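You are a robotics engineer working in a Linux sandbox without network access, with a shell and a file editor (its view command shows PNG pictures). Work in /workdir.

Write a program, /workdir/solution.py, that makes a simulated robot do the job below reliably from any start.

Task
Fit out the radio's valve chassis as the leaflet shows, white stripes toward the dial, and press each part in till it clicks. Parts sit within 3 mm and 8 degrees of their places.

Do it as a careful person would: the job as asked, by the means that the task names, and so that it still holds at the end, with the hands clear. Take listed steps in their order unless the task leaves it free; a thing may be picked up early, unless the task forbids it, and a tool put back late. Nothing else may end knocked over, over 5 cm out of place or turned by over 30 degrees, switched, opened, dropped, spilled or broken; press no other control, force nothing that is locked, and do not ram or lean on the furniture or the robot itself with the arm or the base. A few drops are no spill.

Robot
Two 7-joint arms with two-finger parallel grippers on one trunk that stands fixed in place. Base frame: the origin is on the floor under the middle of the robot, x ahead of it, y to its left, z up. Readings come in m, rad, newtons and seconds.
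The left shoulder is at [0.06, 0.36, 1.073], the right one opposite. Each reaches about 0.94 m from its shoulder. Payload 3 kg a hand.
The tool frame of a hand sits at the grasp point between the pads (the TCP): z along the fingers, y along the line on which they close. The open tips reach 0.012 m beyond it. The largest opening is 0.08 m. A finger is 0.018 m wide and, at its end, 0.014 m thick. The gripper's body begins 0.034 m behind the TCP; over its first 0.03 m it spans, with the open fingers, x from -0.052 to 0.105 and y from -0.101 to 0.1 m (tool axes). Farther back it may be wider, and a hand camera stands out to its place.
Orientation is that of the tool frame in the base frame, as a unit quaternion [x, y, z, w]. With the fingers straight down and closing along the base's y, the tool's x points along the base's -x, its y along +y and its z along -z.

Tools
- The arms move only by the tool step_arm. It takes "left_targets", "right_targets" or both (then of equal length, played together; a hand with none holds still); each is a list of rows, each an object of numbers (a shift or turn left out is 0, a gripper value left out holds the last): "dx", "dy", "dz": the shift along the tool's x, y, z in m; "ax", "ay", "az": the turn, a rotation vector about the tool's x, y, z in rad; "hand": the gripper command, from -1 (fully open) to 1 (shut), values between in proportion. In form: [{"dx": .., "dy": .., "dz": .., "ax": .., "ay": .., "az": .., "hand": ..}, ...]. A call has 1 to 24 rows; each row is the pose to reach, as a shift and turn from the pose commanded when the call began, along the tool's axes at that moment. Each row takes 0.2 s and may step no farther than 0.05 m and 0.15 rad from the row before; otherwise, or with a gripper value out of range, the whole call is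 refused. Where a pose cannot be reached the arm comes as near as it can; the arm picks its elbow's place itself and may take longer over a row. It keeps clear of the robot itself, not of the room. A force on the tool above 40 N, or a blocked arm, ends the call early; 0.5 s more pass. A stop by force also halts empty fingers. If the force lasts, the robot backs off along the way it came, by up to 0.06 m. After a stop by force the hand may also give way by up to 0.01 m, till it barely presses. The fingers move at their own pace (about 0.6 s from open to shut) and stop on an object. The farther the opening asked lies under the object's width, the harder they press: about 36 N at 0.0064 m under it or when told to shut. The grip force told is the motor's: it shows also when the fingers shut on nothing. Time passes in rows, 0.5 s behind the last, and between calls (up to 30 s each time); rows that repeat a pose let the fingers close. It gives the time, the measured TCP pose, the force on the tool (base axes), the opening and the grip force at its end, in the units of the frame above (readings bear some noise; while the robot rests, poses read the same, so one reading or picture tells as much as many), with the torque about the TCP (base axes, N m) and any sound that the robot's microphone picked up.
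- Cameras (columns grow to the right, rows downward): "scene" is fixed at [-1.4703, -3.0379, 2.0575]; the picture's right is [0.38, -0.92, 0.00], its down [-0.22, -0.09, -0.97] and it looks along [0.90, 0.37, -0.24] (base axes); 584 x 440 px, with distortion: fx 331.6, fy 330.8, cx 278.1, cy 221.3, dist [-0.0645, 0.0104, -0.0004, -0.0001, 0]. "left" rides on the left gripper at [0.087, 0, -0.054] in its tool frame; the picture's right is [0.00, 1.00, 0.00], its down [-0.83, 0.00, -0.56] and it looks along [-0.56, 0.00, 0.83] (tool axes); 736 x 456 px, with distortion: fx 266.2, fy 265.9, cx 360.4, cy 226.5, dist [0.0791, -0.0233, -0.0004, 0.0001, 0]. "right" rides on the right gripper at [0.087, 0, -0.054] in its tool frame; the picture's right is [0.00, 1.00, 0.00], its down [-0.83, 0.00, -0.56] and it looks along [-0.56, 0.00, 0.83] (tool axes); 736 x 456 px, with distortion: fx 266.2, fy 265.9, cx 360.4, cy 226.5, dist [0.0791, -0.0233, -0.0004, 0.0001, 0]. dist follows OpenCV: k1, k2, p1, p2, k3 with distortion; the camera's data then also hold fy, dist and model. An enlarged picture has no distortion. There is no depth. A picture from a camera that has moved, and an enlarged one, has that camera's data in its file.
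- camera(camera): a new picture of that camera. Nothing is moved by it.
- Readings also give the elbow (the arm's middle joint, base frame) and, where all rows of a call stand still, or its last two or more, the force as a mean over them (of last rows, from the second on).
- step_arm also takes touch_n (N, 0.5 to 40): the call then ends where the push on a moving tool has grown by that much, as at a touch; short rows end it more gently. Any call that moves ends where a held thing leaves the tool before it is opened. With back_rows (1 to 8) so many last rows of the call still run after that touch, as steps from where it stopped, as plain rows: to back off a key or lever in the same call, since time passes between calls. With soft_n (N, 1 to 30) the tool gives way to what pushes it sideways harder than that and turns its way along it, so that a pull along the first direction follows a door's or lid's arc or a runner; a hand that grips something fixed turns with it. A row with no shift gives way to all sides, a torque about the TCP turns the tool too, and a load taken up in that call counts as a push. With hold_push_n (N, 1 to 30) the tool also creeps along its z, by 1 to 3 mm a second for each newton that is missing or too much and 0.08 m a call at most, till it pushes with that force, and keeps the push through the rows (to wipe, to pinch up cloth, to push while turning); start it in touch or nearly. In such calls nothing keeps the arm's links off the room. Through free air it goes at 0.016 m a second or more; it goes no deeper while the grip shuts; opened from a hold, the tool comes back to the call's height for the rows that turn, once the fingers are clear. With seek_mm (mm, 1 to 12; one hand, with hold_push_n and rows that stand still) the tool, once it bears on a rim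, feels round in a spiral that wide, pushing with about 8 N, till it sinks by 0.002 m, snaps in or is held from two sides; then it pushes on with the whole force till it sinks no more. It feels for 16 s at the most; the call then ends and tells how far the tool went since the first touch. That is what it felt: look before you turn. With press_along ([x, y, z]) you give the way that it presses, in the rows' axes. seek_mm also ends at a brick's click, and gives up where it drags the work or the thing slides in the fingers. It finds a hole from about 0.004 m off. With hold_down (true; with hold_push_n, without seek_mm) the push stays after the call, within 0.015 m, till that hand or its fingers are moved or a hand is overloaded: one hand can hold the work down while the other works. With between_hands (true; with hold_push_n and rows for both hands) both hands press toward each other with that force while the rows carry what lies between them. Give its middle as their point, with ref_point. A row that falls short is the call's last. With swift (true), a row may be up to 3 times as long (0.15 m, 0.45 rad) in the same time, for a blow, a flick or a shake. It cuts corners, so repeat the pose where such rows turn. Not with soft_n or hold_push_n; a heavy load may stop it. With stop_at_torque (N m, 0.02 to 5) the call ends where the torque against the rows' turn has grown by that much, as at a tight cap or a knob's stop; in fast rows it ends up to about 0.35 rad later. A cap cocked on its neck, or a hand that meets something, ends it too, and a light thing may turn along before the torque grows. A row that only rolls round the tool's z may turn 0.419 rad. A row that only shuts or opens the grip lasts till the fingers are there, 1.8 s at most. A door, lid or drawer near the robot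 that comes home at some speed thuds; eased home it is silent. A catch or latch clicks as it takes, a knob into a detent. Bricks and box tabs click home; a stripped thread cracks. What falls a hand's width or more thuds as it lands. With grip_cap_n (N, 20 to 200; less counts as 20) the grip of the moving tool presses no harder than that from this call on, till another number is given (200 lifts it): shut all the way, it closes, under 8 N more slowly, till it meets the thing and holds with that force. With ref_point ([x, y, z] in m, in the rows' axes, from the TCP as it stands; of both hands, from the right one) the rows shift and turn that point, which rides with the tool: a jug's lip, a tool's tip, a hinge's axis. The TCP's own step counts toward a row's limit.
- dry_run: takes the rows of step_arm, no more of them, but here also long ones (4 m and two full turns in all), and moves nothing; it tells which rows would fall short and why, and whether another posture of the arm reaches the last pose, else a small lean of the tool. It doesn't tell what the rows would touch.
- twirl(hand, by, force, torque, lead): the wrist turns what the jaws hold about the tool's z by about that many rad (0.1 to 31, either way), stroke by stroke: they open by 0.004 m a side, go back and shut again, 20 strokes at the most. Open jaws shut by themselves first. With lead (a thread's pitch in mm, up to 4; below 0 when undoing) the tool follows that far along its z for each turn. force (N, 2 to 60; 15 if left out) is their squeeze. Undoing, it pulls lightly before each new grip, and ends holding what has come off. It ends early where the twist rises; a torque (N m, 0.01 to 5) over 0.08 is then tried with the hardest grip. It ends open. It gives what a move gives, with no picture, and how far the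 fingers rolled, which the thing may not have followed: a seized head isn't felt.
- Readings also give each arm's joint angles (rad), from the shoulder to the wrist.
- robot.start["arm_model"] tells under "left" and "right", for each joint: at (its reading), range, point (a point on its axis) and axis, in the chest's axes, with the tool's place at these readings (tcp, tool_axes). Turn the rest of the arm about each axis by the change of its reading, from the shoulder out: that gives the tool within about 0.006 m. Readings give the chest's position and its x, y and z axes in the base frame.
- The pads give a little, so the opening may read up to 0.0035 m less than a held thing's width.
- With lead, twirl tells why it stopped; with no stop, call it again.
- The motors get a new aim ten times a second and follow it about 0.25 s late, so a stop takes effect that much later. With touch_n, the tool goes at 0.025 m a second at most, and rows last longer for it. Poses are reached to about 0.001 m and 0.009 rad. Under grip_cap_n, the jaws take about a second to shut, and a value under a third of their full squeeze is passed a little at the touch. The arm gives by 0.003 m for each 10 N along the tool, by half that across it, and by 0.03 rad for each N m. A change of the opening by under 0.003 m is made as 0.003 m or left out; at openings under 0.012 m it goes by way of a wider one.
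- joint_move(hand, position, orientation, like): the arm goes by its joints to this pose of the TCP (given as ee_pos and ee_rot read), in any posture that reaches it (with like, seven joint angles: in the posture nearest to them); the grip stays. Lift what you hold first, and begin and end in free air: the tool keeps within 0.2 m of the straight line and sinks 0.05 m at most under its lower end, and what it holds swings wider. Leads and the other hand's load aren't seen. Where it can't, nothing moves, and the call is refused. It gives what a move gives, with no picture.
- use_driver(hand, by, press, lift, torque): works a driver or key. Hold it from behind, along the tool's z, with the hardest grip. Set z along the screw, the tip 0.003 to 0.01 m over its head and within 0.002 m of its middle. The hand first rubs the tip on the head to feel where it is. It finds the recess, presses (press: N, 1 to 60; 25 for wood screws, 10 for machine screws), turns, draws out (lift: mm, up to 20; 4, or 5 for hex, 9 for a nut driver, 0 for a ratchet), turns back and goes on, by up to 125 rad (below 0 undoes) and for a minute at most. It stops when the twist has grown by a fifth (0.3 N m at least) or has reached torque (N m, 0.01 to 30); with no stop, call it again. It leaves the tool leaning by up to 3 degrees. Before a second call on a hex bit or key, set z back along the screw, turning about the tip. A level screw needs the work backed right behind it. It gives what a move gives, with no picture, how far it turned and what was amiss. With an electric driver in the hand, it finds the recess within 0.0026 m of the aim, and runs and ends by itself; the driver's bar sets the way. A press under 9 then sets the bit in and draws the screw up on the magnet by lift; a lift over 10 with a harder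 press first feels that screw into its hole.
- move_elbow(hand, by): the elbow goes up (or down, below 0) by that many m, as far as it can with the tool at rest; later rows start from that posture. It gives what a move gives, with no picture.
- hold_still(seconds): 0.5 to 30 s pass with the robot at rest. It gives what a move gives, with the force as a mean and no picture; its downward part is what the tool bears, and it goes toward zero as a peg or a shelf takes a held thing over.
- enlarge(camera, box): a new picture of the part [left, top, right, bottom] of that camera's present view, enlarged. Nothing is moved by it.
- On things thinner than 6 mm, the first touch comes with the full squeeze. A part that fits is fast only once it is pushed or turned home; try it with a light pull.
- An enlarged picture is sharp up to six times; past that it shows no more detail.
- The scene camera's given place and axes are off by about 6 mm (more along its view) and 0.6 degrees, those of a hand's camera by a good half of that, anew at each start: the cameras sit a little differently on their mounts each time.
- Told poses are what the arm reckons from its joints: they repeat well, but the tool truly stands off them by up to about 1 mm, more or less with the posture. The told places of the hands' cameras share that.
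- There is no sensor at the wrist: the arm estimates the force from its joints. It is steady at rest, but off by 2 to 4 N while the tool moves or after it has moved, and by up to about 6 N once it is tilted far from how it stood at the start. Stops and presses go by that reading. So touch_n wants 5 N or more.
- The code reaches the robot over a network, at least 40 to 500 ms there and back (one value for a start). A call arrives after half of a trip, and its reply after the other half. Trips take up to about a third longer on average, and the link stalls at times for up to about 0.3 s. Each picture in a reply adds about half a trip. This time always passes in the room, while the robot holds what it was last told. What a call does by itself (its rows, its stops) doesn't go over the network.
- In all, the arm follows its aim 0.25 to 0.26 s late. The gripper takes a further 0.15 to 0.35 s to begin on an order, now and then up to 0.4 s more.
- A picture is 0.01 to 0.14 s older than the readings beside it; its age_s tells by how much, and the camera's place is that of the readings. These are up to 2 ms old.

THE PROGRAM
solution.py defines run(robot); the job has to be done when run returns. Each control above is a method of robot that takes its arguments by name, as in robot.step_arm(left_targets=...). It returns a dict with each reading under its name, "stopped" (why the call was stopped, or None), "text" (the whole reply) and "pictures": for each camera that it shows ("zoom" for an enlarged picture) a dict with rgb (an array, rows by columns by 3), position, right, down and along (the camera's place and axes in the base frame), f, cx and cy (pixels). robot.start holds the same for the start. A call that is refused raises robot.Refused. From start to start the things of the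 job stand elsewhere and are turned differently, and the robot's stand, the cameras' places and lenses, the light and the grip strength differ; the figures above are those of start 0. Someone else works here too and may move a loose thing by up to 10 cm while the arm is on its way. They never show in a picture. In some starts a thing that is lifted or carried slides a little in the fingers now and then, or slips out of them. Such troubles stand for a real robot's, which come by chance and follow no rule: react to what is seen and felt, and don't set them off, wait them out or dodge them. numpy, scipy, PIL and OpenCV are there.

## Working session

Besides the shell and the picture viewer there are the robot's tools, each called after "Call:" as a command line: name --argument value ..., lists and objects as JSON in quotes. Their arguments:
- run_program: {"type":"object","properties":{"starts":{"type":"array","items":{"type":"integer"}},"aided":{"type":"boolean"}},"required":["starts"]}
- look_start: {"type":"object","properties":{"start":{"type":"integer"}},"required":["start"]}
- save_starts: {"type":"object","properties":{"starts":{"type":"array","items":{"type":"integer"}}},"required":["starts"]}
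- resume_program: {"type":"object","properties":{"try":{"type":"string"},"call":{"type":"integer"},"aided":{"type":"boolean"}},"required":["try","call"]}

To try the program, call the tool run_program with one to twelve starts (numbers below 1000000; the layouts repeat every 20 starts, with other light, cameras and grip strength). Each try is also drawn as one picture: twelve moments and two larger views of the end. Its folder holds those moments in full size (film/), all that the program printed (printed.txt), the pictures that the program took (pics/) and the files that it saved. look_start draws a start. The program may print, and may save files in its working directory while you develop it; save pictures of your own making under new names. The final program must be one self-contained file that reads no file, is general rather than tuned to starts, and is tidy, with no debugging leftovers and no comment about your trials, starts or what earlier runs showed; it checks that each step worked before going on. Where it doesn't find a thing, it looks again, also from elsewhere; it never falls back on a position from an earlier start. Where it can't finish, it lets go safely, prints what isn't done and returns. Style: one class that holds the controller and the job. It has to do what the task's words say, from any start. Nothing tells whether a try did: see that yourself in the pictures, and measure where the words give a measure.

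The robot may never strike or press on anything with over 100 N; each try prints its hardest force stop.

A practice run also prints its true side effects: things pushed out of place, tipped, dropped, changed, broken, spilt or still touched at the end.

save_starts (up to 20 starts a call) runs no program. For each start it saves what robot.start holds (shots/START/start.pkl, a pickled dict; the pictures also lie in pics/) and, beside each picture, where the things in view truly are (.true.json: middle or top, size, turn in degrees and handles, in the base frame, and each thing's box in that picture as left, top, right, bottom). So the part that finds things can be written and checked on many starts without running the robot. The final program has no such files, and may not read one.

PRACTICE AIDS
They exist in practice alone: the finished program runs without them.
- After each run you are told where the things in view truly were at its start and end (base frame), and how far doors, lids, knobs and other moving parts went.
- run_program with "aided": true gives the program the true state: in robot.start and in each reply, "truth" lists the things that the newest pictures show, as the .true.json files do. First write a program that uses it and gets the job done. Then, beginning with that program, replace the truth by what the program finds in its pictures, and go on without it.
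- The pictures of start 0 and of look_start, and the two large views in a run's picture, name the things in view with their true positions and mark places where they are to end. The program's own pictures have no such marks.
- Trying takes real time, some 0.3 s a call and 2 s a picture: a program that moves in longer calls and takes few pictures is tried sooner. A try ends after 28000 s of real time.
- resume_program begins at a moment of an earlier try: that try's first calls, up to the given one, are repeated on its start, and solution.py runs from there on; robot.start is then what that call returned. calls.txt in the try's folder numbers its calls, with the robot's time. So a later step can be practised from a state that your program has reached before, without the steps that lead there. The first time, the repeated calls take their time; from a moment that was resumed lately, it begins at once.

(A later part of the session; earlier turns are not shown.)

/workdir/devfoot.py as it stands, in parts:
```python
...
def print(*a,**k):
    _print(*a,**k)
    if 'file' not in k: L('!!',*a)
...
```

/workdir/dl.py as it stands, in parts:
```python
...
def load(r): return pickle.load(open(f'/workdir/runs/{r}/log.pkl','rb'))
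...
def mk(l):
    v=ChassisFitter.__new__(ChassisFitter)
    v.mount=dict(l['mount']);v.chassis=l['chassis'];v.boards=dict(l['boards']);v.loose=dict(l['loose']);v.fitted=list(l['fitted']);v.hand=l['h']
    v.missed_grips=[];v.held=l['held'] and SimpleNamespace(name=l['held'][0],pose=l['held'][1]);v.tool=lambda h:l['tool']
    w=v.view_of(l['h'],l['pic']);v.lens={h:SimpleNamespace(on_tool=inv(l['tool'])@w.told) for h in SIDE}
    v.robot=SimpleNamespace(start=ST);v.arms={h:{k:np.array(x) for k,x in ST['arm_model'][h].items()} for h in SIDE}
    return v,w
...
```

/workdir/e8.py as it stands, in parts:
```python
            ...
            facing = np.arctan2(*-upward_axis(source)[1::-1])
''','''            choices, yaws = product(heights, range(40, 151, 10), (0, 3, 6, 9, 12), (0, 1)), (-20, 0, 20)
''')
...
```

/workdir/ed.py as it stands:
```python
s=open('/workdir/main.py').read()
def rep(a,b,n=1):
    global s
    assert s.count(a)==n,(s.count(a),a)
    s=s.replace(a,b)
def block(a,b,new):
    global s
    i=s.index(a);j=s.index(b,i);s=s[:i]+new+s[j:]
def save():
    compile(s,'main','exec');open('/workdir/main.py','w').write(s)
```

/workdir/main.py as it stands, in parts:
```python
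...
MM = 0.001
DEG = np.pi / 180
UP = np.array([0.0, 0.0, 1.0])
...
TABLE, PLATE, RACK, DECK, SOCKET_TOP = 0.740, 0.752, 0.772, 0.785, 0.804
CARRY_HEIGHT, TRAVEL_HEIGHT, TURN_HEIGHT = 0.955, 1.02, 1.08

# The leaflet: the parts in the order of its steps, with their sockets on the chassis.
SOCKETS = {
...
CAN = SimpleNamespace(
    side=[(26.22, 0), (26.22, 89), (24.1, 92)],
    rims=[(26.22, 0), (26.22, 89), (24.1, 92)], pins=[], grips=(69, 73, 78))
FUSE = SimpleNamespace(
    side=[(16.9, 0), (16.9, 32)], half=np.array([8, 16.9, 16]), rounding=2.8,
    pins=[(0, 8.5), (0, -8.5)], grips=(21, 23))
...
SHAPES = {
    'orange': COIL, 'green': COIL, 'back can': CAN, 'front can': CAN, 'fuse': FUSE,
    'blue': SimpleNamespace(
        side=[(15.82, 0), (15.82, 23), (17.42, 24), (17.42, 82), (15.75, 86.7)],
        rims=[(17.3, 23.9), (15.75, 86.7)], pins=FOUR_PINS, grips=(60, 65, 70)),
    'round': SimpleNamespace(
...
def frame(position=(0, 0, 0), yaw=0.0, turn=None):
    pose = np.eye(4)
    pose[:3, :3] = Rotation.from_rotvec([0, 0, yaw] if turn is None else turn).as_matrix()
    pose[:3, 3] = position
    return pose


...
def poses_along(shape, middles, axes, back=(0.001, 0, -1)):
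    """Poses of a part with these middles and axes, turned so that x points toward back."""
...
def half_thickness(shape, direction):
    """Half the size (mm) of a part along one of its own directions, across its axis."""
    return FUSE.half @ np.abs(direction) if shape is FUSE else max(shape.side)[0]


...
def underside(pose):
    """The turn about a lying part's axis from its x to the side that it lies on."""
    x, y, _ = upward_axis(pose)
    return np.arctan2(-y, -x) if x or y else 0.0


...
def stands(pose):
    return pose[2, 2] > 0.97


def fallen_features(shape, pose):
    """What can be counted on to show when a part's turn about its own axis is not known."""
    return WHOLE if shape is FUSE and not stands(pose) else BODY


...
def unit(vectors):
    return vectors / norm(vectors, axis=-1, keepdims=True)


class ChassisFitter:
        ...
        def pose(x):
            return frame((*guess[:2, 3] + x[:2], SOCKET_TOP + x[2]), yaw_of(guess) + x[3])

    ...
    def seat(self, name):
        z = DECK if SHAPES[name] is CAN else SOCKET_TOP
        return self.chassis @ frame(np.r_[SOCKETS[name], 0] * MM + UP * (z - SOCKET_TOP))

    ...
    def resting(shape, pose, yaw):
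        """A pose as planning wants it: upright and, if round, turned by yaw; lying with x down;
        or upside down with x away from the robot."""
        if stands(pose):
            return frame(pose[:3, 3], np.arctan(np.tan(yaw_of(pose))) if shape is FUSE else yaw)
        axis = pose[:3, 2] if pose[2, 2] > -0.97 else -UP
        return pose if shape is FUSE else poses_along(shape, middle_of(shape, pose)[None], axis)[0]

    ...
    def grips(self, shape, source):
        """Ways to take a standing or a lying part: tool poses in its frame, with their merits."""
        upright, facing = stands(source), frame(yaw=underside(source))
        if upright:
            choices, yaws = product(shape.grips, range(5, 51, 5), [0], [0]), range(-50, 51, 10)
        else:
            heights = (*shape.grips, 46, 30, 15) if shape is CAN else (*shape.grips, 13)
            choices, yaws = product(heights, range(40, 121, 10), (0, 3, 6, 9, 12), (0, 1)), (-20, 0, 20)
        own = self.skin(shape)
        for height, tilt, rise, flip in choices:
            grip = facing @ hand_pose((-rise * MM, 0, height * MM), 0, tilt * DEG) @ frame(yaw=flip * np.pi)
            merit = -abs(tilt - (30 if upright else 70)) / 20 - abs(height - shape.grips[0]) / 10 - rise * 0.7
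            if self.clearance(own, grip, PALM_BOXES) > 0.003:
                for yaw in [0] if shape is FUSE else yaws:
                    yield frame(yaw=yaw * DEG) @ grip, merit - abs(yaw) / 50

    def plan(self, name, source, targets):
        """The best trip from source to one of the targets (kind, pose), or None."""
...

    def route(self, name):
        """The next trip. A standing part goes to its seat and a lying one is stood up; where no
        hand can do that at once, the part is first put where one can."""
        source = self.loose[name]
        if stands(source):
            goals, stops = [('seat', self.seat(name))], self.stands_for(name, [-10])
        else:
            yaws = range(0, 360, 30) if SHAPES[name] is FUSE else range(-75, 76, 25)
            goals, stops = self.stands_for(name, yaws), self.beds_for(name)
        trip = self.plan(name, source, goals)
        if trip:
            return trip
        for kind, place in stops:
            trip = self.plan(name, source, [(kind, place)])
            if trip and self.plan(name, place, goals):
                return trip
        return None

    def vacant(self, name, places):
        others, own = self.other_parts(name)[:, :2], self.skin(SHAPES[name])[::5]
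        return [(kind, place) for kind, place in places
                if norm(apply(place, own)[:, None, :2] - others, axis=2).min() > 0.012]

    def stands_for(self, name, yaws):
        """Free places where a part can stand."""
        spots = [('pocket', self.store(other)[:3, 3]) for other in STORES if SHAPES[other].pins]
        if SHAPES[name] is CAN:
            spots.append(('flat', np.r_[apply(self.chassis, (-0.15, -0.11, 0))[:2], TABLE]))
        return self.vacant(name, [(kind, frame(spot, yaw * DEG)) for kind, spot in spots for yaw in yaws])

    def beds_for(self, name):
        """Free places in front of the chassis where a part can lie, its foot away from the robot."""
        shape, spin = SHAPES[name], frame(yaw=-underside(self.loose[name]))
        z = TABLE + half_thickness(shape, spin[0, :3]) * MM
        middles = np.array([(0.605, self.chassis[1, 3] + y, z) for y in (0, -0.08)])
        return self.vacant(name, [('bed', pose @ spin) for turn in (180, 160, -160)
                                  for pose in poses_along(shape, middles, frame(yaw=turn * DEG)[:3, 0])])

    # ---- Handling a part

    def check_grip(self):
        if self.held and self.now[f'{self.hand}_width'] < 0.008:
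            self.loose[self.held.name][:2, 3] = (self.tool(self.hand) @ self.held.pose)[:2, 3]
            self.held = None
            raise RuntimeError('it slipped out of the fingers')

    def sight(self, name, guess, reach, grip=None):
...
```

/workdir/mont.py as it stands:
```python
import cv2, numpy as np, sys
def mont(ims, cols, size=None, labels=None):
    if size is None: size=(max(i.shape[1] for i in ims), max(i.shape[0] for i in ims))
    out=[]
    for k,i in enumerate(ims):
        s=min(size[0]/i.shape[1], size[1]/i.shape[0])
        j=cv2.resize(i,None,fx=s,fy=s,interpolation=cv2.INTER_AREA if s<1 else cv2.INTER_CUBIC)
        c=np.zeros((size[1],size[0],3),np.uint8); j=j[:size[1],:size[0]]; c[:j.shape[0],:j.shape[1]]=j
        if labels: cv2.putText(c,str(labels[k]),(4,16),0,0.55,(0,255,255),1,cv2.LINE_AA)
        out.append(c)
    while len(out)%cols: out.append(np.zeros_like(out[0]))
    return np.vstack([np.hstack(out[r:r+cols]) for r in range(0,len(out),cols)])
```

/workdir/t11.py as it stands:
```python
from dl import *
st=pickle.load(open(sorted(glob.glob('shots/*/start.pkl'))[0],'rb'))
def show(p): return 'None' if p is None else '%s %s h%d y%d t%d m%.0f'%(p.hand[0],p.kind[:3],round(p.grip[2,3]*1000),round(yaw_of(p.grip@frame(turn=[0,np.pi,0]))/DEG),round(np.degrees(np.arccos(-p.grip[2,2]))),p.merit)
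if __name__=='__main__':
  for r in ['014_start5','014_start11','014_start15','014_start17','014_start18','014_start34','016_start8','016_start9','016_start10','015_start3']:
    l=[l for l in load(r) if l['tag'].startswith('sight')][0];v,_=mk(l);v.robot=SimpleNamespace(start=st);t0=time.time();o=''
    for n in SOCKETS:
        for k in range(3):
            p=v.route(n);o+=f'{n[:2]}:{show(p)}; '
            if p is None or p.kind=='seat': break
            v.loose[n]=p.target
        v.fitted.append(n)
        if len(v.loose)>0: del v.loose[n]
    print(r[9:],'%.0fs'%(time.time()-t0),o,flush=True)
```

```bash
cd /workdir && cp main.py solution.py; for s in 50 51 52 54; do echo == $s; grep -E "^(!!|back|front|orange|  SEARCH|   >.*(stopped|leant)|   REF)" runs/027_start$s/dev.txt | cut -c1-135 | uniq -w 14 | head -24; done
```

```text
== 50
orange left seat h45 y0 t30 m18 cpu 1 t 39.8
back can right pocket h69 y-50 t20 m16 cpu 1 t 130.8
!! back can: it slipped out of the fingers
  SEARCH back can True [814.9 -184.7 751.8 y-2.0] axis [ 0. -0. 10.] err[-0.1  0.3 -0.2] yaw0 tilt0 # 27 cpu 17
back can right pocket h78 y-40 t5 m14 cpu 1 t 198.8
back can left seat h69 y0 t10 m17 cpu 1 t 239.1
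front can right pocket h69 y0 t20 m16 cpu 1 t 288.4
!! front can: the hand did not get there (stopped in row 2 (right hand): the force on the tool changed by as much as was asked; the com
  SEARCH front can True [804.7 -281.5 751.5 y-2.0] axis [ 0. -0. 10.] err[-0.3 -0.5 -0.5] yaw1 tilt0 # 46 cpu 72
front can right pocket h73 y0 t30 m17 cpu 1 t 363.9
front can left seat h73 y0 t30 m18 cpu 0 t 405.2
!! Not fitted: tall, fuse, grey, red, gold
== 51
orange left seat h45 y0 t30 m18 cpu 1 t 37.2
back can right pocket h69 y-50 t20 m16 cpu 1 t 174.7
back can left seat h73 y-30 t30 m17 cpu 1 t 218.1
front can right pocket h69 y0 t20 m16 cpu 1 t 266.6
!! front can: it slipped out of the fingers
  SEARCH front can True [790.9 -262.5 770.9 y4.0] axis [ 0.  0. 10.] err[ 0.9  0.5 -1.1] yaw-15 tilt0 # 41 cpu 71
front can right pocket h73 y10 t30 m16 cpu 1 t 355.4
front can left seat h73 y0 t30 m18 cpu 0 t 395.5
!! Not fitted: tall, fuse, grey, red, gold
== 52
orange left seat h45 y0 t30 m18 cpu 1 t 44.3
   > stopped in row 14 (left hand): the held thing left the tool; the commanded pose is now the measured one t 71.4
!! orange: it slipped out of the fingers
  SEARCH orange True [621.2 182.9 756.9 y-1.3] axis [10.  -0.2 -0.5] err[-22.8  -0.2   0.7] yaw-0 tilt92 # 28 cpu 202
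orange left bed h45 y0 t90 m11 cpu 4 t 248.1
  SEARCH orange True [640.5 129.1 755.6 y179.7] axis [-10.    0.   -0.4] err[23.  -0.9 -0.5] yaw-0 tilt92 # 38 cpu 16
orange left pocket h45 y0 t50 m9 cpu 1 t 330.7
   > stopped in row 4 (left hand): the held thing left the tool; the commanded pose is now the measured one t 357.0
!! orange: it slipped out of the fingers
   REFUSED joint_move it found no way there; nothing moved [0.74, 0.07029072153626184, 1.05] [0.  0.3 0.  1.9 0.  0.7 0. ] [0.534, 0.47
  SEARCH orange False [639.3 129.6 755.7 y179.7] axis [-10.    0.1  -0.4] err[ 505.3 -229.3  739.4] yaw-121 tilt92 # 90 cpu 572
!! orange: it is not found
   REFUSED joint_move it found no way there; nothing moved [0.74, 0.07068371357961417, 1.05] [0.  0.3 0.  1.9 0.  0.7 0. ] [0.536, 0.48
  SEARCH orange False [639.3 129.6 755.7 y179.7] axis [-10.    0.1  -0.4] err[ 505.3 -229.3  739.4] yaw-121 tilt92 # 141 cpu 555
!! orange: it is not found
front can right pocket h73 y40 t30 m16 cpu 1 t 1487.6
!! front can: it slipped out of the fingers
  SEARCH front can True [944.5 -251.9 831.7 y0.0] axis [ -0.  -0. -10.] err[ 0.5  0.1 -0.3] yaw18 tilt180 # 155 cpu 65
front can None cpu 1 t 1583.9
!! Not fitted: orange, back can, front can, tall, fuse, grey, red, gold
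== 54
orange left seat h45 y0 t30 m18 cpu 1 t 38.0
back can right pocket h73 y-50 t25 m13 cpu 1 t 177.9
!! back can: it slipped out of the fingers
  SEARCH back can True [842.2 -136.2 782.7 y4.2] axis [ 9.8  0.7 -1.8] err[-6.5 -0.4  1.5] yaw2 tilt101 # 31 cpu 65
back can None cpu 2 t 270.2
front can right pocket h69 y0 t20 m16 cpu 1 t 270.2
back can None cpu 3 t 311.9
front can left seat h73 y0 t30 m18 cpu 1 t 311.9
back can None cpu 2 t 363.7
!! Not fitted: back can, tall, fuse, grey, red, gold
```

```bash
cd /workdir && cat > e9.py <<'E'
from ed import *
rep("range(40, 121, 10)","range(40, 151, 10)")
block('''    def route(self, name):''','''    def vacant(self, name, places):''','''    def route(self, name):
        """The next trip. A standing part goes to its seat and a fallen one is stood up; where no
        hand can do that at once, the part is first put where one can, or at least nearer."""
        source = self.loose[name]
        if stands(source):
            goals, stops = [('seat', self.seat(name))], self.stands_for(name, [-10])
        else:
            goals = self.stands_for(name, range(0, 360, 30) if SHAPES[name] is FUSE else range(-75, 76, 25))
            stops = self.beds_for(name, [frame(yaw=turn * DEG)[:3, 0] for turn in (180, 160, -160)])
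        trip = self.plan(name, source, goals)
        if trip:
            return trip
        for kind, place in stops:
            trip = self.plan(name, source, [(kind, place)])
            if trip and self.plan(name, place, goals):
                return trip
        if stands(source) or source[0, 3] < BED_X + 0.08:
            return None
        axis = -UP if upside_down(source) else unit(source[:3, 2] * [1, 1, 0])
        return self.plan(name, source, self.beds_for(name, [axis]))

''')
block('''    def beds_for(self, name):''','''    # ---- Handling a part''','''    def beds_for(self, name, axes):
        """Free places in front of the chassis where a fallen part can rest, along one of the axes."""
        shape, spin, beds = SHAPES[name], frame(yaw=-underside(self.loose[name])), []
        for axis in axes:
            half = shape.side[-1][1] / 2 if axis[2] else half_thickness(shape, spin[0, :3])
            middles = np.array([(BED_X, self.chassis[1, 3] + y, TABLE + half * MM) for y in (0, -0.08)])
            beds += [('bed', pose @ spin) for pose in poses_along(shape, middles, axis)]
        return self.vacant(name, beds)

''')
rep('''def fallen_features(shape, pose):''','''def upside_down(pose):
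    return pose[2, 2] < -0.97


def fallen_features(shape, pose):''')
rep("axis = pose[:3, 2] if pose[2, 2] > -0.97 else -UP","axis = -UP if upside_down(pose) else pose[:3, 2]")
rep('''CARRY_HEIGHT, TRAVEL_HEIGHT, TURN_HEIGHT = 0.955, 1.02, 1.08
''','''CARRY_HEIGHT, TRAVEL_HEIGHT, TURN_HEIGHT = 0.955, 1.02, 1.08
BED_X = 0.605  # the free strip between the table's edge and the chassis
''')
save()
E
python e9.py && cat > t20.py <<'E'
from dl import *
from t11 import show
from multiprocessing import Pool
def f(r,i,n,gone):
    L=load(r);l=L[i+1] if i+1<len(L) else L[i];v,w=mk(l);t0=time.time();v.loose[n]=v.resting(CAN,v.loose[n],0)
    for g in gone:
        if g in v.loose: del v.loose[g];v.fitted.append(g)
    o=f'{r} {i} {v.loose[n][:3,3]*1000} {v.loose[n][:3,2]*10} -{len(gone)}: '
    for k in range(5):
        p=v.route(n);o+=show(p)+'; '
        if p is None or p.kind=='seat': break
        v.loose[n]=p.target
    return o+'%.0fs'%(time.time()-t0)
C=[('023_start10',36,'back can'),('023_start10',58,'front can'),('023_start12',31,'back can'),('023_start9',48,'front can'),('026_start37',32,'back can'),('027_start52',155,'front can'),('027_start54',31,'back can')]
if __name__=='__main__':
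    for o in Pool(2).starmap(f,[(*c,g) for c in C for g in ([],['blue','front can' if c[2]=='back can' else 'back can'])],1): print(o)
E
python t20.py
```

```text
023_start10 36 [ 802.6 -145.5  777.6] [ 9.9 -1.5 -0. ] -0: None; 4s
023_start10 36 [ 802.6 -145.5  777.6] [ 9.9 -1.5 -0. ] -2: r bed h73 y20 t100 m1; l poc h73 y0 t40 m16; l sea h69 y40 t20 m17; 6s
023_start10 58 [928.1 -94.4 765.9] [-1.9 -9.8  0. ] -0: None; 2s
023_start10 58 [928.1 -94.4 765.9] [-1.9 -9.8  0. ] -2: None; 2s
023_start12 31 [857.4 -69.2 767. ] [10.  -0.3  0. ] -0: None; 2s
023_start12 31 [857.4 -69.2 767. ] [10.  -0.3  0. ] -2: None; 2s
023_start9 48 [ 830.8 -235.4  786.8] [ 9.7  0.4 -2.4] -0: r bed h46 y160 t120 m-3; l poc h73 y0 t40 m16; l sea h73 y0 t30 m18; 5s
023_start9 48 [ 830.8 -235.4  786.8] [ 9.7  0.4 -2.4] -2: r bed h46 y160 t120 m-3; l poc h73 y0 t40 m16; l sea h73 y0 t30 m18; 6s
026_start37 32 [916.  -49.  832.2] [ -0.  -0. -10.] -0: None; 2s
026_start37 32 [916.  -49.  832.2] [ -0.  -0. -10.] -2: None; 2s
027_start52 155 [ 944.5 -251.9  831.7] [ -0.  -0. -10.] -0: r bed h15 y0 t130 m3; l bed h30 y0 t90 m13; l poc h73 y0 t40 m16; l sea h73 y0 t30 m18; 10s
027_start52 155 [ 944.5 -251.9  831.7] [ -0.  -0. -10.] -2: r bed h30 y-20 t100 m-4; l poc h73 y0 t40 m16; l sea h73 y0 t30 m18; 7s
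027_start54 31 [ 842.2 -136.2  782.7] [ 9.8  0.7 -1.8] -0: None; 3s
027_start54 31 [ 842.2 -136.2  782.7] [ 9.8  0.7 -1.8] -2: r bed h15 y20 t120 m-2; l poc h46 y0 t60 m2; l sea h69 y40 t20 m17; 5s
```

```bash
cd /workdir && ls && wc -l main.py && sed -n 1,420p main.py
```

```text
__pycache__
a.py
aided1.py
ba.py
ba2.py
devfoot.py
dl.py
dropfoot.py
ds.py
e1.py
e2.py
e3.py
e4.py
e5.py
e6.py
e7.py
e8.py
e9.py
ed.py
lib0.py
lying.pkl
main.py
main_v1.py
main_v2.py
main_v3.py
meas.py
mkdev.sh
mkres.py
mont.py
mounts.pkl
o1.txt
o2.txt
pics
plan0.py
runs
shots
show.sh
solution.py
start0
t1.py
t10.py
t11.py
t12.py
t13.py
t14.py
t15.py
t16.py
t17.py
t18.py
t19.py
t2.py
t20.py
t21.py
t22.py
t23.py
t24.py
t25.py
t3.py
t4.py
t5.py
t6.py
t7.py
t8.py
t9.py
tr.py
v
vis.py
1286 main.py
"""Fit out the radio's valve chassis as its leaflet shows.

All things are found with the hand cameras. The socket holes give the chassis and
calibrate the cameras; parts are found by fitting their outlines to edges. Above its
socket a part is measured again as it sits in the fingers, in one picture with the holes.

Poses are 4x4 matrices in metres. The measures of things are listed in millimetres, in
frames with x away from the robot, y to its left and z up; a part's frame lies under
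its base, with the stripe toward -x.
"""
from itertools import product
from types import SimpleNamespace

import cv2
import numpy as np
from numpy.linalg import inv, norm
from scipy.optimize import least_squares
from scipy.spatial.distance import cdist
from scipy.spatial.transform import Rotation

MM = 0.001
DEG = np.pi / 180
UP = np.array([0.0, 0.0, 1.0])
SIDE = {'left': 1, 'right': -1}

# Heights above the floor.
TABLE, PLATE, RACK, DECK, SOCKET_TOP = 0.740, 0.752, 0.772, 0.785, 0.804
CARRY_HEIGHT, TRAVEL_HEIGHT, TURN_HEIGHT = 0.955, 1.02, 1.08
BED_X = 0.605  # the free strip between the table's edge and the chassis

# The leaflet: the parts in the order of its steps, with their sockets on the chassis.
SOCKETS = {
    'orange': (42, 136), 'green': (-42, 136),
    'back can': (42, 136), 'front can': (-42, 136),
    'blue': (42, -68), 'round': (42, 0), 'tall': (42, 68),
    'fuse': (-42, -136), 'grey': (-42, -68), 'red': (-42, 0), 'gold': (-42, 68),
}
COVERED = {'back can': 'orange', 'front can': 'green'}
# Each part's place on its board: board, x, y, turn in degrees.
STORES = {
    'orange': ('coils', -73, 66, -20), 'green': ('coils', -73, -66, 25),
    'back can': ('coils', 74, 40, 0), 'front can': ('coils', 74, -40, 0),
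    'blue': ('coils', 0, 66, 15), 'fuse': ('coils', -73, 0, 0),
    'round': ('valves', 0, 0, -15), 'tall': ('valves', 0, 66, 30),
    'grey': ('valves', -73, 0, 10), 'red': ('valves', -73, 66, 20),
    'gold': ('valves', -73, -66, -25),
}

# Shapes: (radius, height) along the side, rims that show as edges, pins, grip heights.
PIN_LENGTH, PIN_RADIUS, POCKET_RADIUS = 16, 1.46, 11.5
FOUR_PINS = [(-9.75, 0), (0, 8), (0, -8), (6.5, 0)]
BASE = [(15.82, 0), (15.82, 23.5), (15.1, 24)]
COIL = SimpleNamespace(
    side=BASE + [(14.5, 24.1), (14.5, 27), (15.65, 27.1), (15.65, 61), (14.5, 61.1), (14.5, 66)],
    rims=[(13.8, 66)], pins=FOUR_PINS, grips=(45, 48, 53))
CAN = SimpleNamespace(
    side=[(26.22, 0), (26.22, 89), (24.1, 92)],
    rims=[(26.22, 0), (26.22, 89), (24.1, 92)], pins=[], grips=(69, 73, 78))
FUSE = SimpleNamespace(
    side=[(16.9, 0), (16.9, 32)], half=np.array([8, 16.9, 16]), rounding=2.8,
    pins=[(0, 8.5), (0, -8.5)], grips=(21, 23))
POCKET = SimpleNamespace(pins=[])
SHAPES = {
    'orange': COIL, 'green': COIL, 'back can': CAN, 'front can': CAN, 'fuse': FUSE,
    'blue': SimpleNamespace(
        side=[(15.82, 0), (15.82, 23), (17.42, 24), (17.42, 82), (15.75, 86.7)],
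        rims=[(17.3, 23.9), (15.75, 86.7)], pins=FOUR_PINS, grips=(60, 65, 70)),
    'round': SimpleNamespace(
        side=BASE + [(20.5, 46), (22.7, 60), (19.8, 72), (12, 81), (4, 84)],
        rims=[], pins=FOUR_PINS, grips=(60,)),
    'tall': SimpleNamespace(
        side=BASE + [(21.8, 57), (21.8, 62), (14.5, 88), (14.5, 101), (4, 108)],
        rims=[], pins=FOUR_PINS, grips=(60, 92)),
    'grey': SimpleNamespace(
        side=BASE + [(19.4, 45), (19.4, 52), (14.5, 70), (14.5, 81), (4, 88)],
        rims=[(15.2, 24)], pins=FOUR_PINS, grips=(49, 75)),
    'red': SimpleNamespace(
        side=BASE + [(16.8, 37), (16.8, 52), (12.1, 66), (4, 72)],
        rims=[(15.2, 24)], pins=FOUR_PINS, grips=(45, 49)),
    'gold': SimpleNamespace(
        side=BASE + [(17.9, 41), (17.9, 60), (13.2, 74), (4, 82)],
        rims=[(15.2, 24)], pins=FOUR_PINS, grips=(51, 56)),
}
BODY, STRIPE, PINS, WHOLE = 1, 2, 4, 7  # features of an outline
# How far a guessed pose may be off, along (mm) and about (rad) the part's axes.
STANDING = (2, 2, 0.02, 1e-4, 1e-4, 0.05)
HELD = (2, 2, 2, 0.03, 0.03, 0.05)
HELD_SQUARELY = (1, 1, 3, 0.006, 0.004, 0.05)
LYING = (5, 5, 5, 0.1, 0.1, 0.1)

# Boxes round the gripper in the tool frame, and round one finger from its pad outward.
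PALM_BOXES = MM * np.array([
    ((-20, -102, -60), (20, 102, -34)), ((-27, -102, -120), (27, 102, -60)), ((-53, -19, -88), (-27, 19, -44)),
    ((74, -19, -88), (112, 19, -47)), ((27, -8, -102), (80, 8, -68)), ((-46, -46, -230), (46, 90, -100))])
FINGER_BOXES = MM * np.array([
    ((-10, 0, -9), (10, 15, 12)), ((-11, 6, -20), (11, 22, -9)), ((-12, 8, -36), (12, 27, -20))])
PARKING = {'left': (0.42, 0.44, 0), 'right': (0.36, -0.62, -40)}  # x, y, yaw in degrees
EASY_POSTURE = [0, 0.3, 0, 1.9, 0, 0.7, 0]
# Views of the chassis: back and across from its middle, height, yaw and tilt in degrees.
CALIBRATION_VIEWS = [(0.12, 0.1, 1.02, -25, 0), (0.15, -0.04, 0.99, 20, 0), (0.16, 0.04, 0.93, -8, 20),
                     (0.13, 0.17, 0.96, -45, 10), (0.17, 0, 1.05, 0, 0), (0.12, 0.05, 1.0, -15, 5)]
OVERVIEWS = [(0.12, 0, 0), (0.02, 0.08, -45), (0.02, -0.08, 45)]
SEARCH_SPOTS = list(product((0.67, 0.9), (-0.34, -0.1, 0.14, 0.38, 0.62)))
ARM_LIMIT_Y, ARM_LIMIT_Z = 0.58, 0.82  # keep elbow and wrist off the wall and the table
FOREARM_RADIUS, KNUCKLE = 0.068, 0.075
TRIES = 10  # trips that may be spent on one part


def frame(position=(0, 0, 0), yaw=0.0, turn=None):
    pose = np.eye(4)
    pose[:3, :3] = Rotation.from_rotvec([0, 0, yaw] if turn is None else turn).as_matrix()
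    pose[:3, 3] = position
    return pose


def hand_pose(position, yaw, tilt):
    """Fingers down, heading along yaw and tipped forward by tilt."""
    return frame(position, yaw) @ frame(turn=[0, np.pi - tilt, 0])


def raised(pose, by):
    return frame(UP * by) @ pose


def at_height(pose, z):
    return raised(pose, z - pose[2, 3])


def hovering(tool, z):
    """The pose at height z from which a grip is approached, with the part in the camera's view."""
    return at_height(frame(-0.08 * tool[:3, 2]) @ tool, z)


def poses_along(shape, middles, axes, back=(0.001, 0, -1)):
    """Poses of a part with these middles and axes, turned so that x points toward back."""
    side = unit(np.cross(axes, back))
    columns = np.cross(side, axes), side, axes, middles - axes * shape.side[-1][1] * MM / 2
    poses = np.tile(np.eye(4), (len(middles), 1, 1))
    poses[:, :3] = np.stack(np.broadcast_arrays(*columns), -1)
    return poses


def middle_of(shape, pose):
    return apply(pose, UP * shape.side[-1][1] * MM / 2)


def half_thickness(shape, direction):
    """Half the size (mm) of a part along one of its own directions, across its axis."""
    return FUSE.half @ np.abs(direction) if shape is FUSE else max(shape.side)[0]


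def upward_axis(pose):
    """The one of a pose's own axes, with its sign, that points most nearly up."""
    return (np.arange(3) == abs(pose[2, :3]).argmax()) * np.sign(pose[2, :3])


def underside(pose):
    """The turn about a lying part's axis from its x to the side that it lies on."""
    x, y, _ = upward_axis(pose)
    return np.arctan2(-y, -x) if x or y else 0.0


def resting_slack(pose, shift, turn):
    """The slack of a part that can only slide and turn on what it lies on."""
    upward = upward_axis(pose) != 0
    return np.r_[np.where(upward, 0.3, shift), np.where(upward, turn, 0.005)]


def stands(pose):
    return pose[2, 2] > 0.97


def upside_down(pose):
    return pose[2, 2] < -0.97


def fallen_features(shape, pose):
    """What can be counted on to show when a part's turn about its own axis is not known."""
    return WHOLE if shape is FUSE and not stands(pose) else BODY


def apply(pose, points):
    """Points moved by one pose, or by each of a stack of poses."""
    if pose.ndim == 3:
        return points @ pose[:, :3, :3].transpose(0, 2, 1) + pose[:, None, :3, 3]
    return np.asarray(points) @ pose[:3, :3].T + pose[:3, 3]


def offset(start, end):
    """Shift and rotation vector from one pose to another, in the first one's axes."""
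    change = inv(start) @ end
    return np.r_[change[:3, 3], Rotation.from_matrix(change[:3, :3]).as_rotvec()]


def near(first, second, distance, angle):
    change = offset(first, second)
    return norm(change[:3]) < distance and norm(change[3:]) < angle


def yaw_of(pose):
    return np.arctan2(pose[1, 0] - pose[0, 1], pose[0, 0] + pose[1, 1])


def unit(vectors):
    return vectors / norm(vectors, axis=-1, keepdims=True)


class ChassisFitter:
    """Controller and job. A step that goes wrong raises RuntimeError and is tried anew."""

    def __init__(self, robot):
        self.robot = robot
        self.now = robot.start
        self.lens = {}
        for hand in SIDE:
            view = self.view_of(hand, robot.start['pictures'][hand])
            self.lens[hand] = SimpleNamespace(
                on_tool=inv(self.tool(hand)) @ view.told, f=view.f, centre=view.centre,
                size=np.array(view.rgb.shape[1::-1]))
        self.arms = {hand: {key: np.array(value) for key, value in robot.start['arm_model'][hand].items()}
                     for hand in SIDE}
        self.mount = {hand: np.zeros(6) for hand in SIDE}
        self.chassis = frame((0.78, 0.12, SOCKET_TOP))
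        self.boards = {}
        self.loose = {}
        self.fitted = []
        self.unsure = set()
        self.hand = None
        self.held = None
        self.clicked = set()
        self.missed_grips = []
        self.tries = dict.fromkeys(SOCKETS, TRIES)

    # ---- Moving

    def tool(self, hand):
        turn = Rotation.from_quat(self.now[f'{hand}_ee_rot']).as_rotvec()
        return frame(self.now[f'{hand}_ee_pos'], turn=turn)

    def call(self, control, **arguments):
        self.now = getattr(self.robot, control)(**arguments)
        if self.held and 'heard: snap' in self.now['text']:
            self.clicked.add(self.held.name)
        return self.now['stopped']

    def move(self, goal, step=0.035, opening=None, rest=0, **options):
        """Take the working hand straight to goal. Returns why it was stopped, if it was."""
        for _ in range(8):
            way = offset(self.tool(self.hand), goal)
            count = int(max(norm(way[:3]) / step, norm(way[3:]) / 0.12)) + 1
            taken = min(count, 24 - rest)
            rows = [dict(zip(('dx', 'dy', 'dz', 'ax', 'ay', 'az'), map(float, way * i / count)))
                    for i in [*range(1, taken + 1), *[taken] * rest]]
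            if opening is not None:
                rows = [dict(row, hand=float(1 - opening / 0.04)) for row in rows]
            stopped = self.call('step_arm', **{f'{self.hand}_targets': rows}, **options)
            if stopped or taken == count:
                break
        return stopped

    def go(self, goal, **options):
        """Move through free air and check the arrival."""
        for _ in range(2):
            stopped = self.move(goal, **options)
            self.check_grip()
            if near(self.tool(self.hand), goal, 0.006, 0.05):
                return
        raise RuntimeError(f'the hand did not get there ({stopped or "out of reach"})')

    def settle(self, goal):
        for _ in range(3):
            self.move(goal, step=0.012, rest=1)
            if near(self.tool(self.hand), goal, 0.0004, 0.005):
                break

    def set_jaws(self, opening):
        self.move(self.tool(self.hand), opening=opening, rest=4)
        return self.now[f'{self.hand}_width']

    def rise(self, height=TRAVEL_HEIGHT):
        pose = self.tool(self.hand)
        if pose[2, 3] < height - 0.005:
            self.move(at_height(pose, height))

    def move_joints(self, goal, posture):
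        try:
            self.call('joint_move', hand=self.hand, position=goal[:3, 3].tolist(), like=list(map(float, posture)),
                      orientation=Rotation.from_matrix(goal[:3, :3]).as_quat().tolist())
        except self.robot.Refused:
            return False
        return True

    def swing(self, goal, posture=EASY_POSTURE):
        """Take the hand by the joints, high over the table, to goal in about that posture.
        A way that is too long for one move is made in stages."""
        self.rise(TURN_HEIGHT if self.held else TRAVEL_HEIGHT)
        if self.move_joints(goal, posture):
            return
        places = np.linspace(self.tool(self.hand)[:3, 3], goal[:3, 3], 7)
        for place, angles in zip(places[1:-1], np.linspace(self.now[f'{self.hand}_joint angles'], posture, 7)[1:]):
            stage = self.arm_pose(self.hand, angles)[0]
            stage[:3, 3] = place
            self.move_joints(stage, angles)
        if not self.move_joints(goal, posture):
            self.move(goal, touch_n=8)

    def park(self):
        if self.hand:
            x, y, yaw = PARKING[self.hand]
            self.swing(hand_pose((x, y, 1.05), yaw * DEG, 0))
        self.hand = None

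    def use(self, hand):
        """One hand works at a time; the other waits at its own side."""
        if hand != self.hand:
            self.park()
            self.hand = hand

    # ---- Pictures

    @staticmethod
    def view_of(hand, picture):
        axes = np.c_[picture['right'], picture['down'], picture['along']]
        return SimpleNamespace(
            hand=hand, told=frame(picture['position'], turn=Rotation.from_matrix(axes).as_rotvec()),
            f=picture['f'], centre=np.array([picture['cx'], picture['cy']]),
            rgb=np.asarray(picture['rgb'], np.float32), blurred={}, depth=None)

    def look(self, points, margin):
        """An enlarged picture of the points, with margin metres to spare round them."""
        lens = self.lens[self.hand]
        local = apply(inv(self.tool(self.hand) @ lens.on_tool), np.atleast_2d(points))
        depth = np.maximum(local[:, 2:], 0.03)
        pixels, spare = local[:, :2] / depth * lens.f + lens.centre, margin / depth * lens.f
        low = np.clip((pixels - spare).min(0), 0, lens.size)
        high = np.clip((pixels + spare).max(0), 0, lens.size)
        half = np.clip(((high - low) / lens.size).max(), 0.2, 0.99) * lens.size / 2
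        middle = np.clip((low + high) / 2, half, lens.size - half)
        box = [int(value) for value in np.r_[middle - half, middle + half]]
        reply = self.robot.enlarge(camera=self.hand, box=box)
        return self.view_of(self.hand, reply['pictures']['zoom'])

    def eye(self, view, mount=None):
        mount = self.mount[view.hand] if mount is None else mount
        return view.told @ frame(mount[:3], turn=mount[3:])

    def project(self, view, points, mount=None):
        local = apply(inv(self.eye(view, mount)), points)
        return local[..., :2] / np.maximum(local[..., 2:], MM) * view.f + view.centre

    def sample(self, view, points, blur=0.8):
        """Colours at a two-dimensional array of points; NaN where the picture does not show them."""
        blur = round(blur, 1)
        if blur not in view.blurred:
            view.blurred[blur] = cv2.GaussianBlur(view.rgb, (0, 0), blur)
        pixels = np.clip(self.project(view, points), -9, 9999).astype(np.float32)
        colours = cv2.remap(view.blurred[blur], pixels, None, cv2.INTER_LINEAR, borderValue=(np.nan,) * 3)
        if view.depth is not None:
            eye = self.eye(view)
            nearest = cv2.remap(view.depth, pixels, None, cv2.INTER_NEAREST)
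            colours[(points - eye[:3, 3]) @ eye[:3, 2] > nearest] = np.nan
        return colours

    def cover(self, view, name):
        """Note in a picture how far off the other parts are, to leave out what they hide."""
        view.depth = np.full(view.rgb.shape[:2], 9, np.float32)
        points = self.other_parts(name)
        depths = apply(inv(self.eye(view)), points)[:, 2]
        for depth, pixel in sorted(zip(depths, self.project(view, points).astype(int).tolist()), reverse=True):
            if depth > 0.01:
                cv2.circle(view.depth, pixel, int(0.005 * view.f / depth), depth - 0.005, -1)
        return view

    def plan_view(self, view, pose, half, step):
        """The picture as seen from above on the plane of pose, and each pixel's point."""
        x, y = (np.arange(-extent, extent + step / 2, step) for extent in half)
        points = apply(pose, np.stack(np.meshgrid(x, y, [0], indexing='ij'), -1)[:, :, 0] * MM)
        return self.sample(view, points), points

    # ---- Finding the chassis and the boards

    def open_sockets(self):
        return [name for name in SOCKETS if name not in self.fitted and SHAPES[name].pins]

    def hole_maps(self, view, pose, half, scale):
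        """For each spot: how well a socket hole fits there, as a disc darker or yellower than its
        ground; how much the spot counts toward the middle of a hole; and its point."""
        image, points = self.plan_view(view, pose, half, 1 / scale)
        seen, image = np.isfinite(image[..., 0]), np.nan_to_num(image)
        lack = np.log(cv2.medianBlur(image.astype(np.uint8), 14 * scale + 1) + 6.0) - np.log(image + 6)
        hole = np.clip(np.maximum(lack[..., 2], 1.5 * (lack[..., 2] - lack[..., 0])) * 5 - 0.6, 0, 1) * seen
        radius = np.hypot(*np.mgrid[-5 * scale:5 * scale + 1, -5 * scale:5 * scale + 1]) / scale
        disc = (radius < 1.8) + 0.25 * (radius < 2.8)  # the brass rim counts less, as it may glint
        halo = abs(radius - 4.2) < 0.5
        core = hole * (1 + 4 * np.clip(lack.mean(-1) - 0.3, 0, 1))
        return cv2.filter2D(hole, -1, disc / disc.sum() - halo / halo.sum()), core, points

    def search_chassis(self, view, guess):
        """The rough pose, well away from guess if need be, that explains most open sockets."""
        best = (-np.inf, guess)
        for turn in range(-24, 25, 3):
            pose = guess @ frame(yaw=turn * DEG)
            match, _, points = self.hole_maps(view, pose, (190, 285), 1)
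            total = -norm(points - guess[:3, 3], axis=-1)
            for name in self.open_sockets():
                pins = np.round(np.add(SHAPES[name].pins, SOCKETS[name])).astype(int)
                socket = np.min([np.roll(match, -pin, (0, 1)) for pin in pins], 0)
                total += (cv2.dilate(socket, np.ones((7, 7))) + 0.2 * socket) * (len(pins) / 4) ** 2
            total, points = total[60:-60, 155:-155], points[60:-60, 155:-155]
            if total.max() > best[0]:
                best = (total.max(), frame(points.reshape(-1, 3)[total.argmax()], yaw_of(pose)))
        return best[1]

    def find_holes(self, view, chassis, slack):
        """Holes within slack mm of where chassis puts them: model points, pixels, sockets."""
        found, scale, half = [], 4, 24
        patch = np.hypot(*np.mgrid[-17:18, -17:18]) < 17
        for name in self.open_sockets():
            socket = np.r_[SOCKETS[name], 0] * MM
            match, core, points = self.hole_maps(view, chassis @ frame(socket), (half, half), scale)
```

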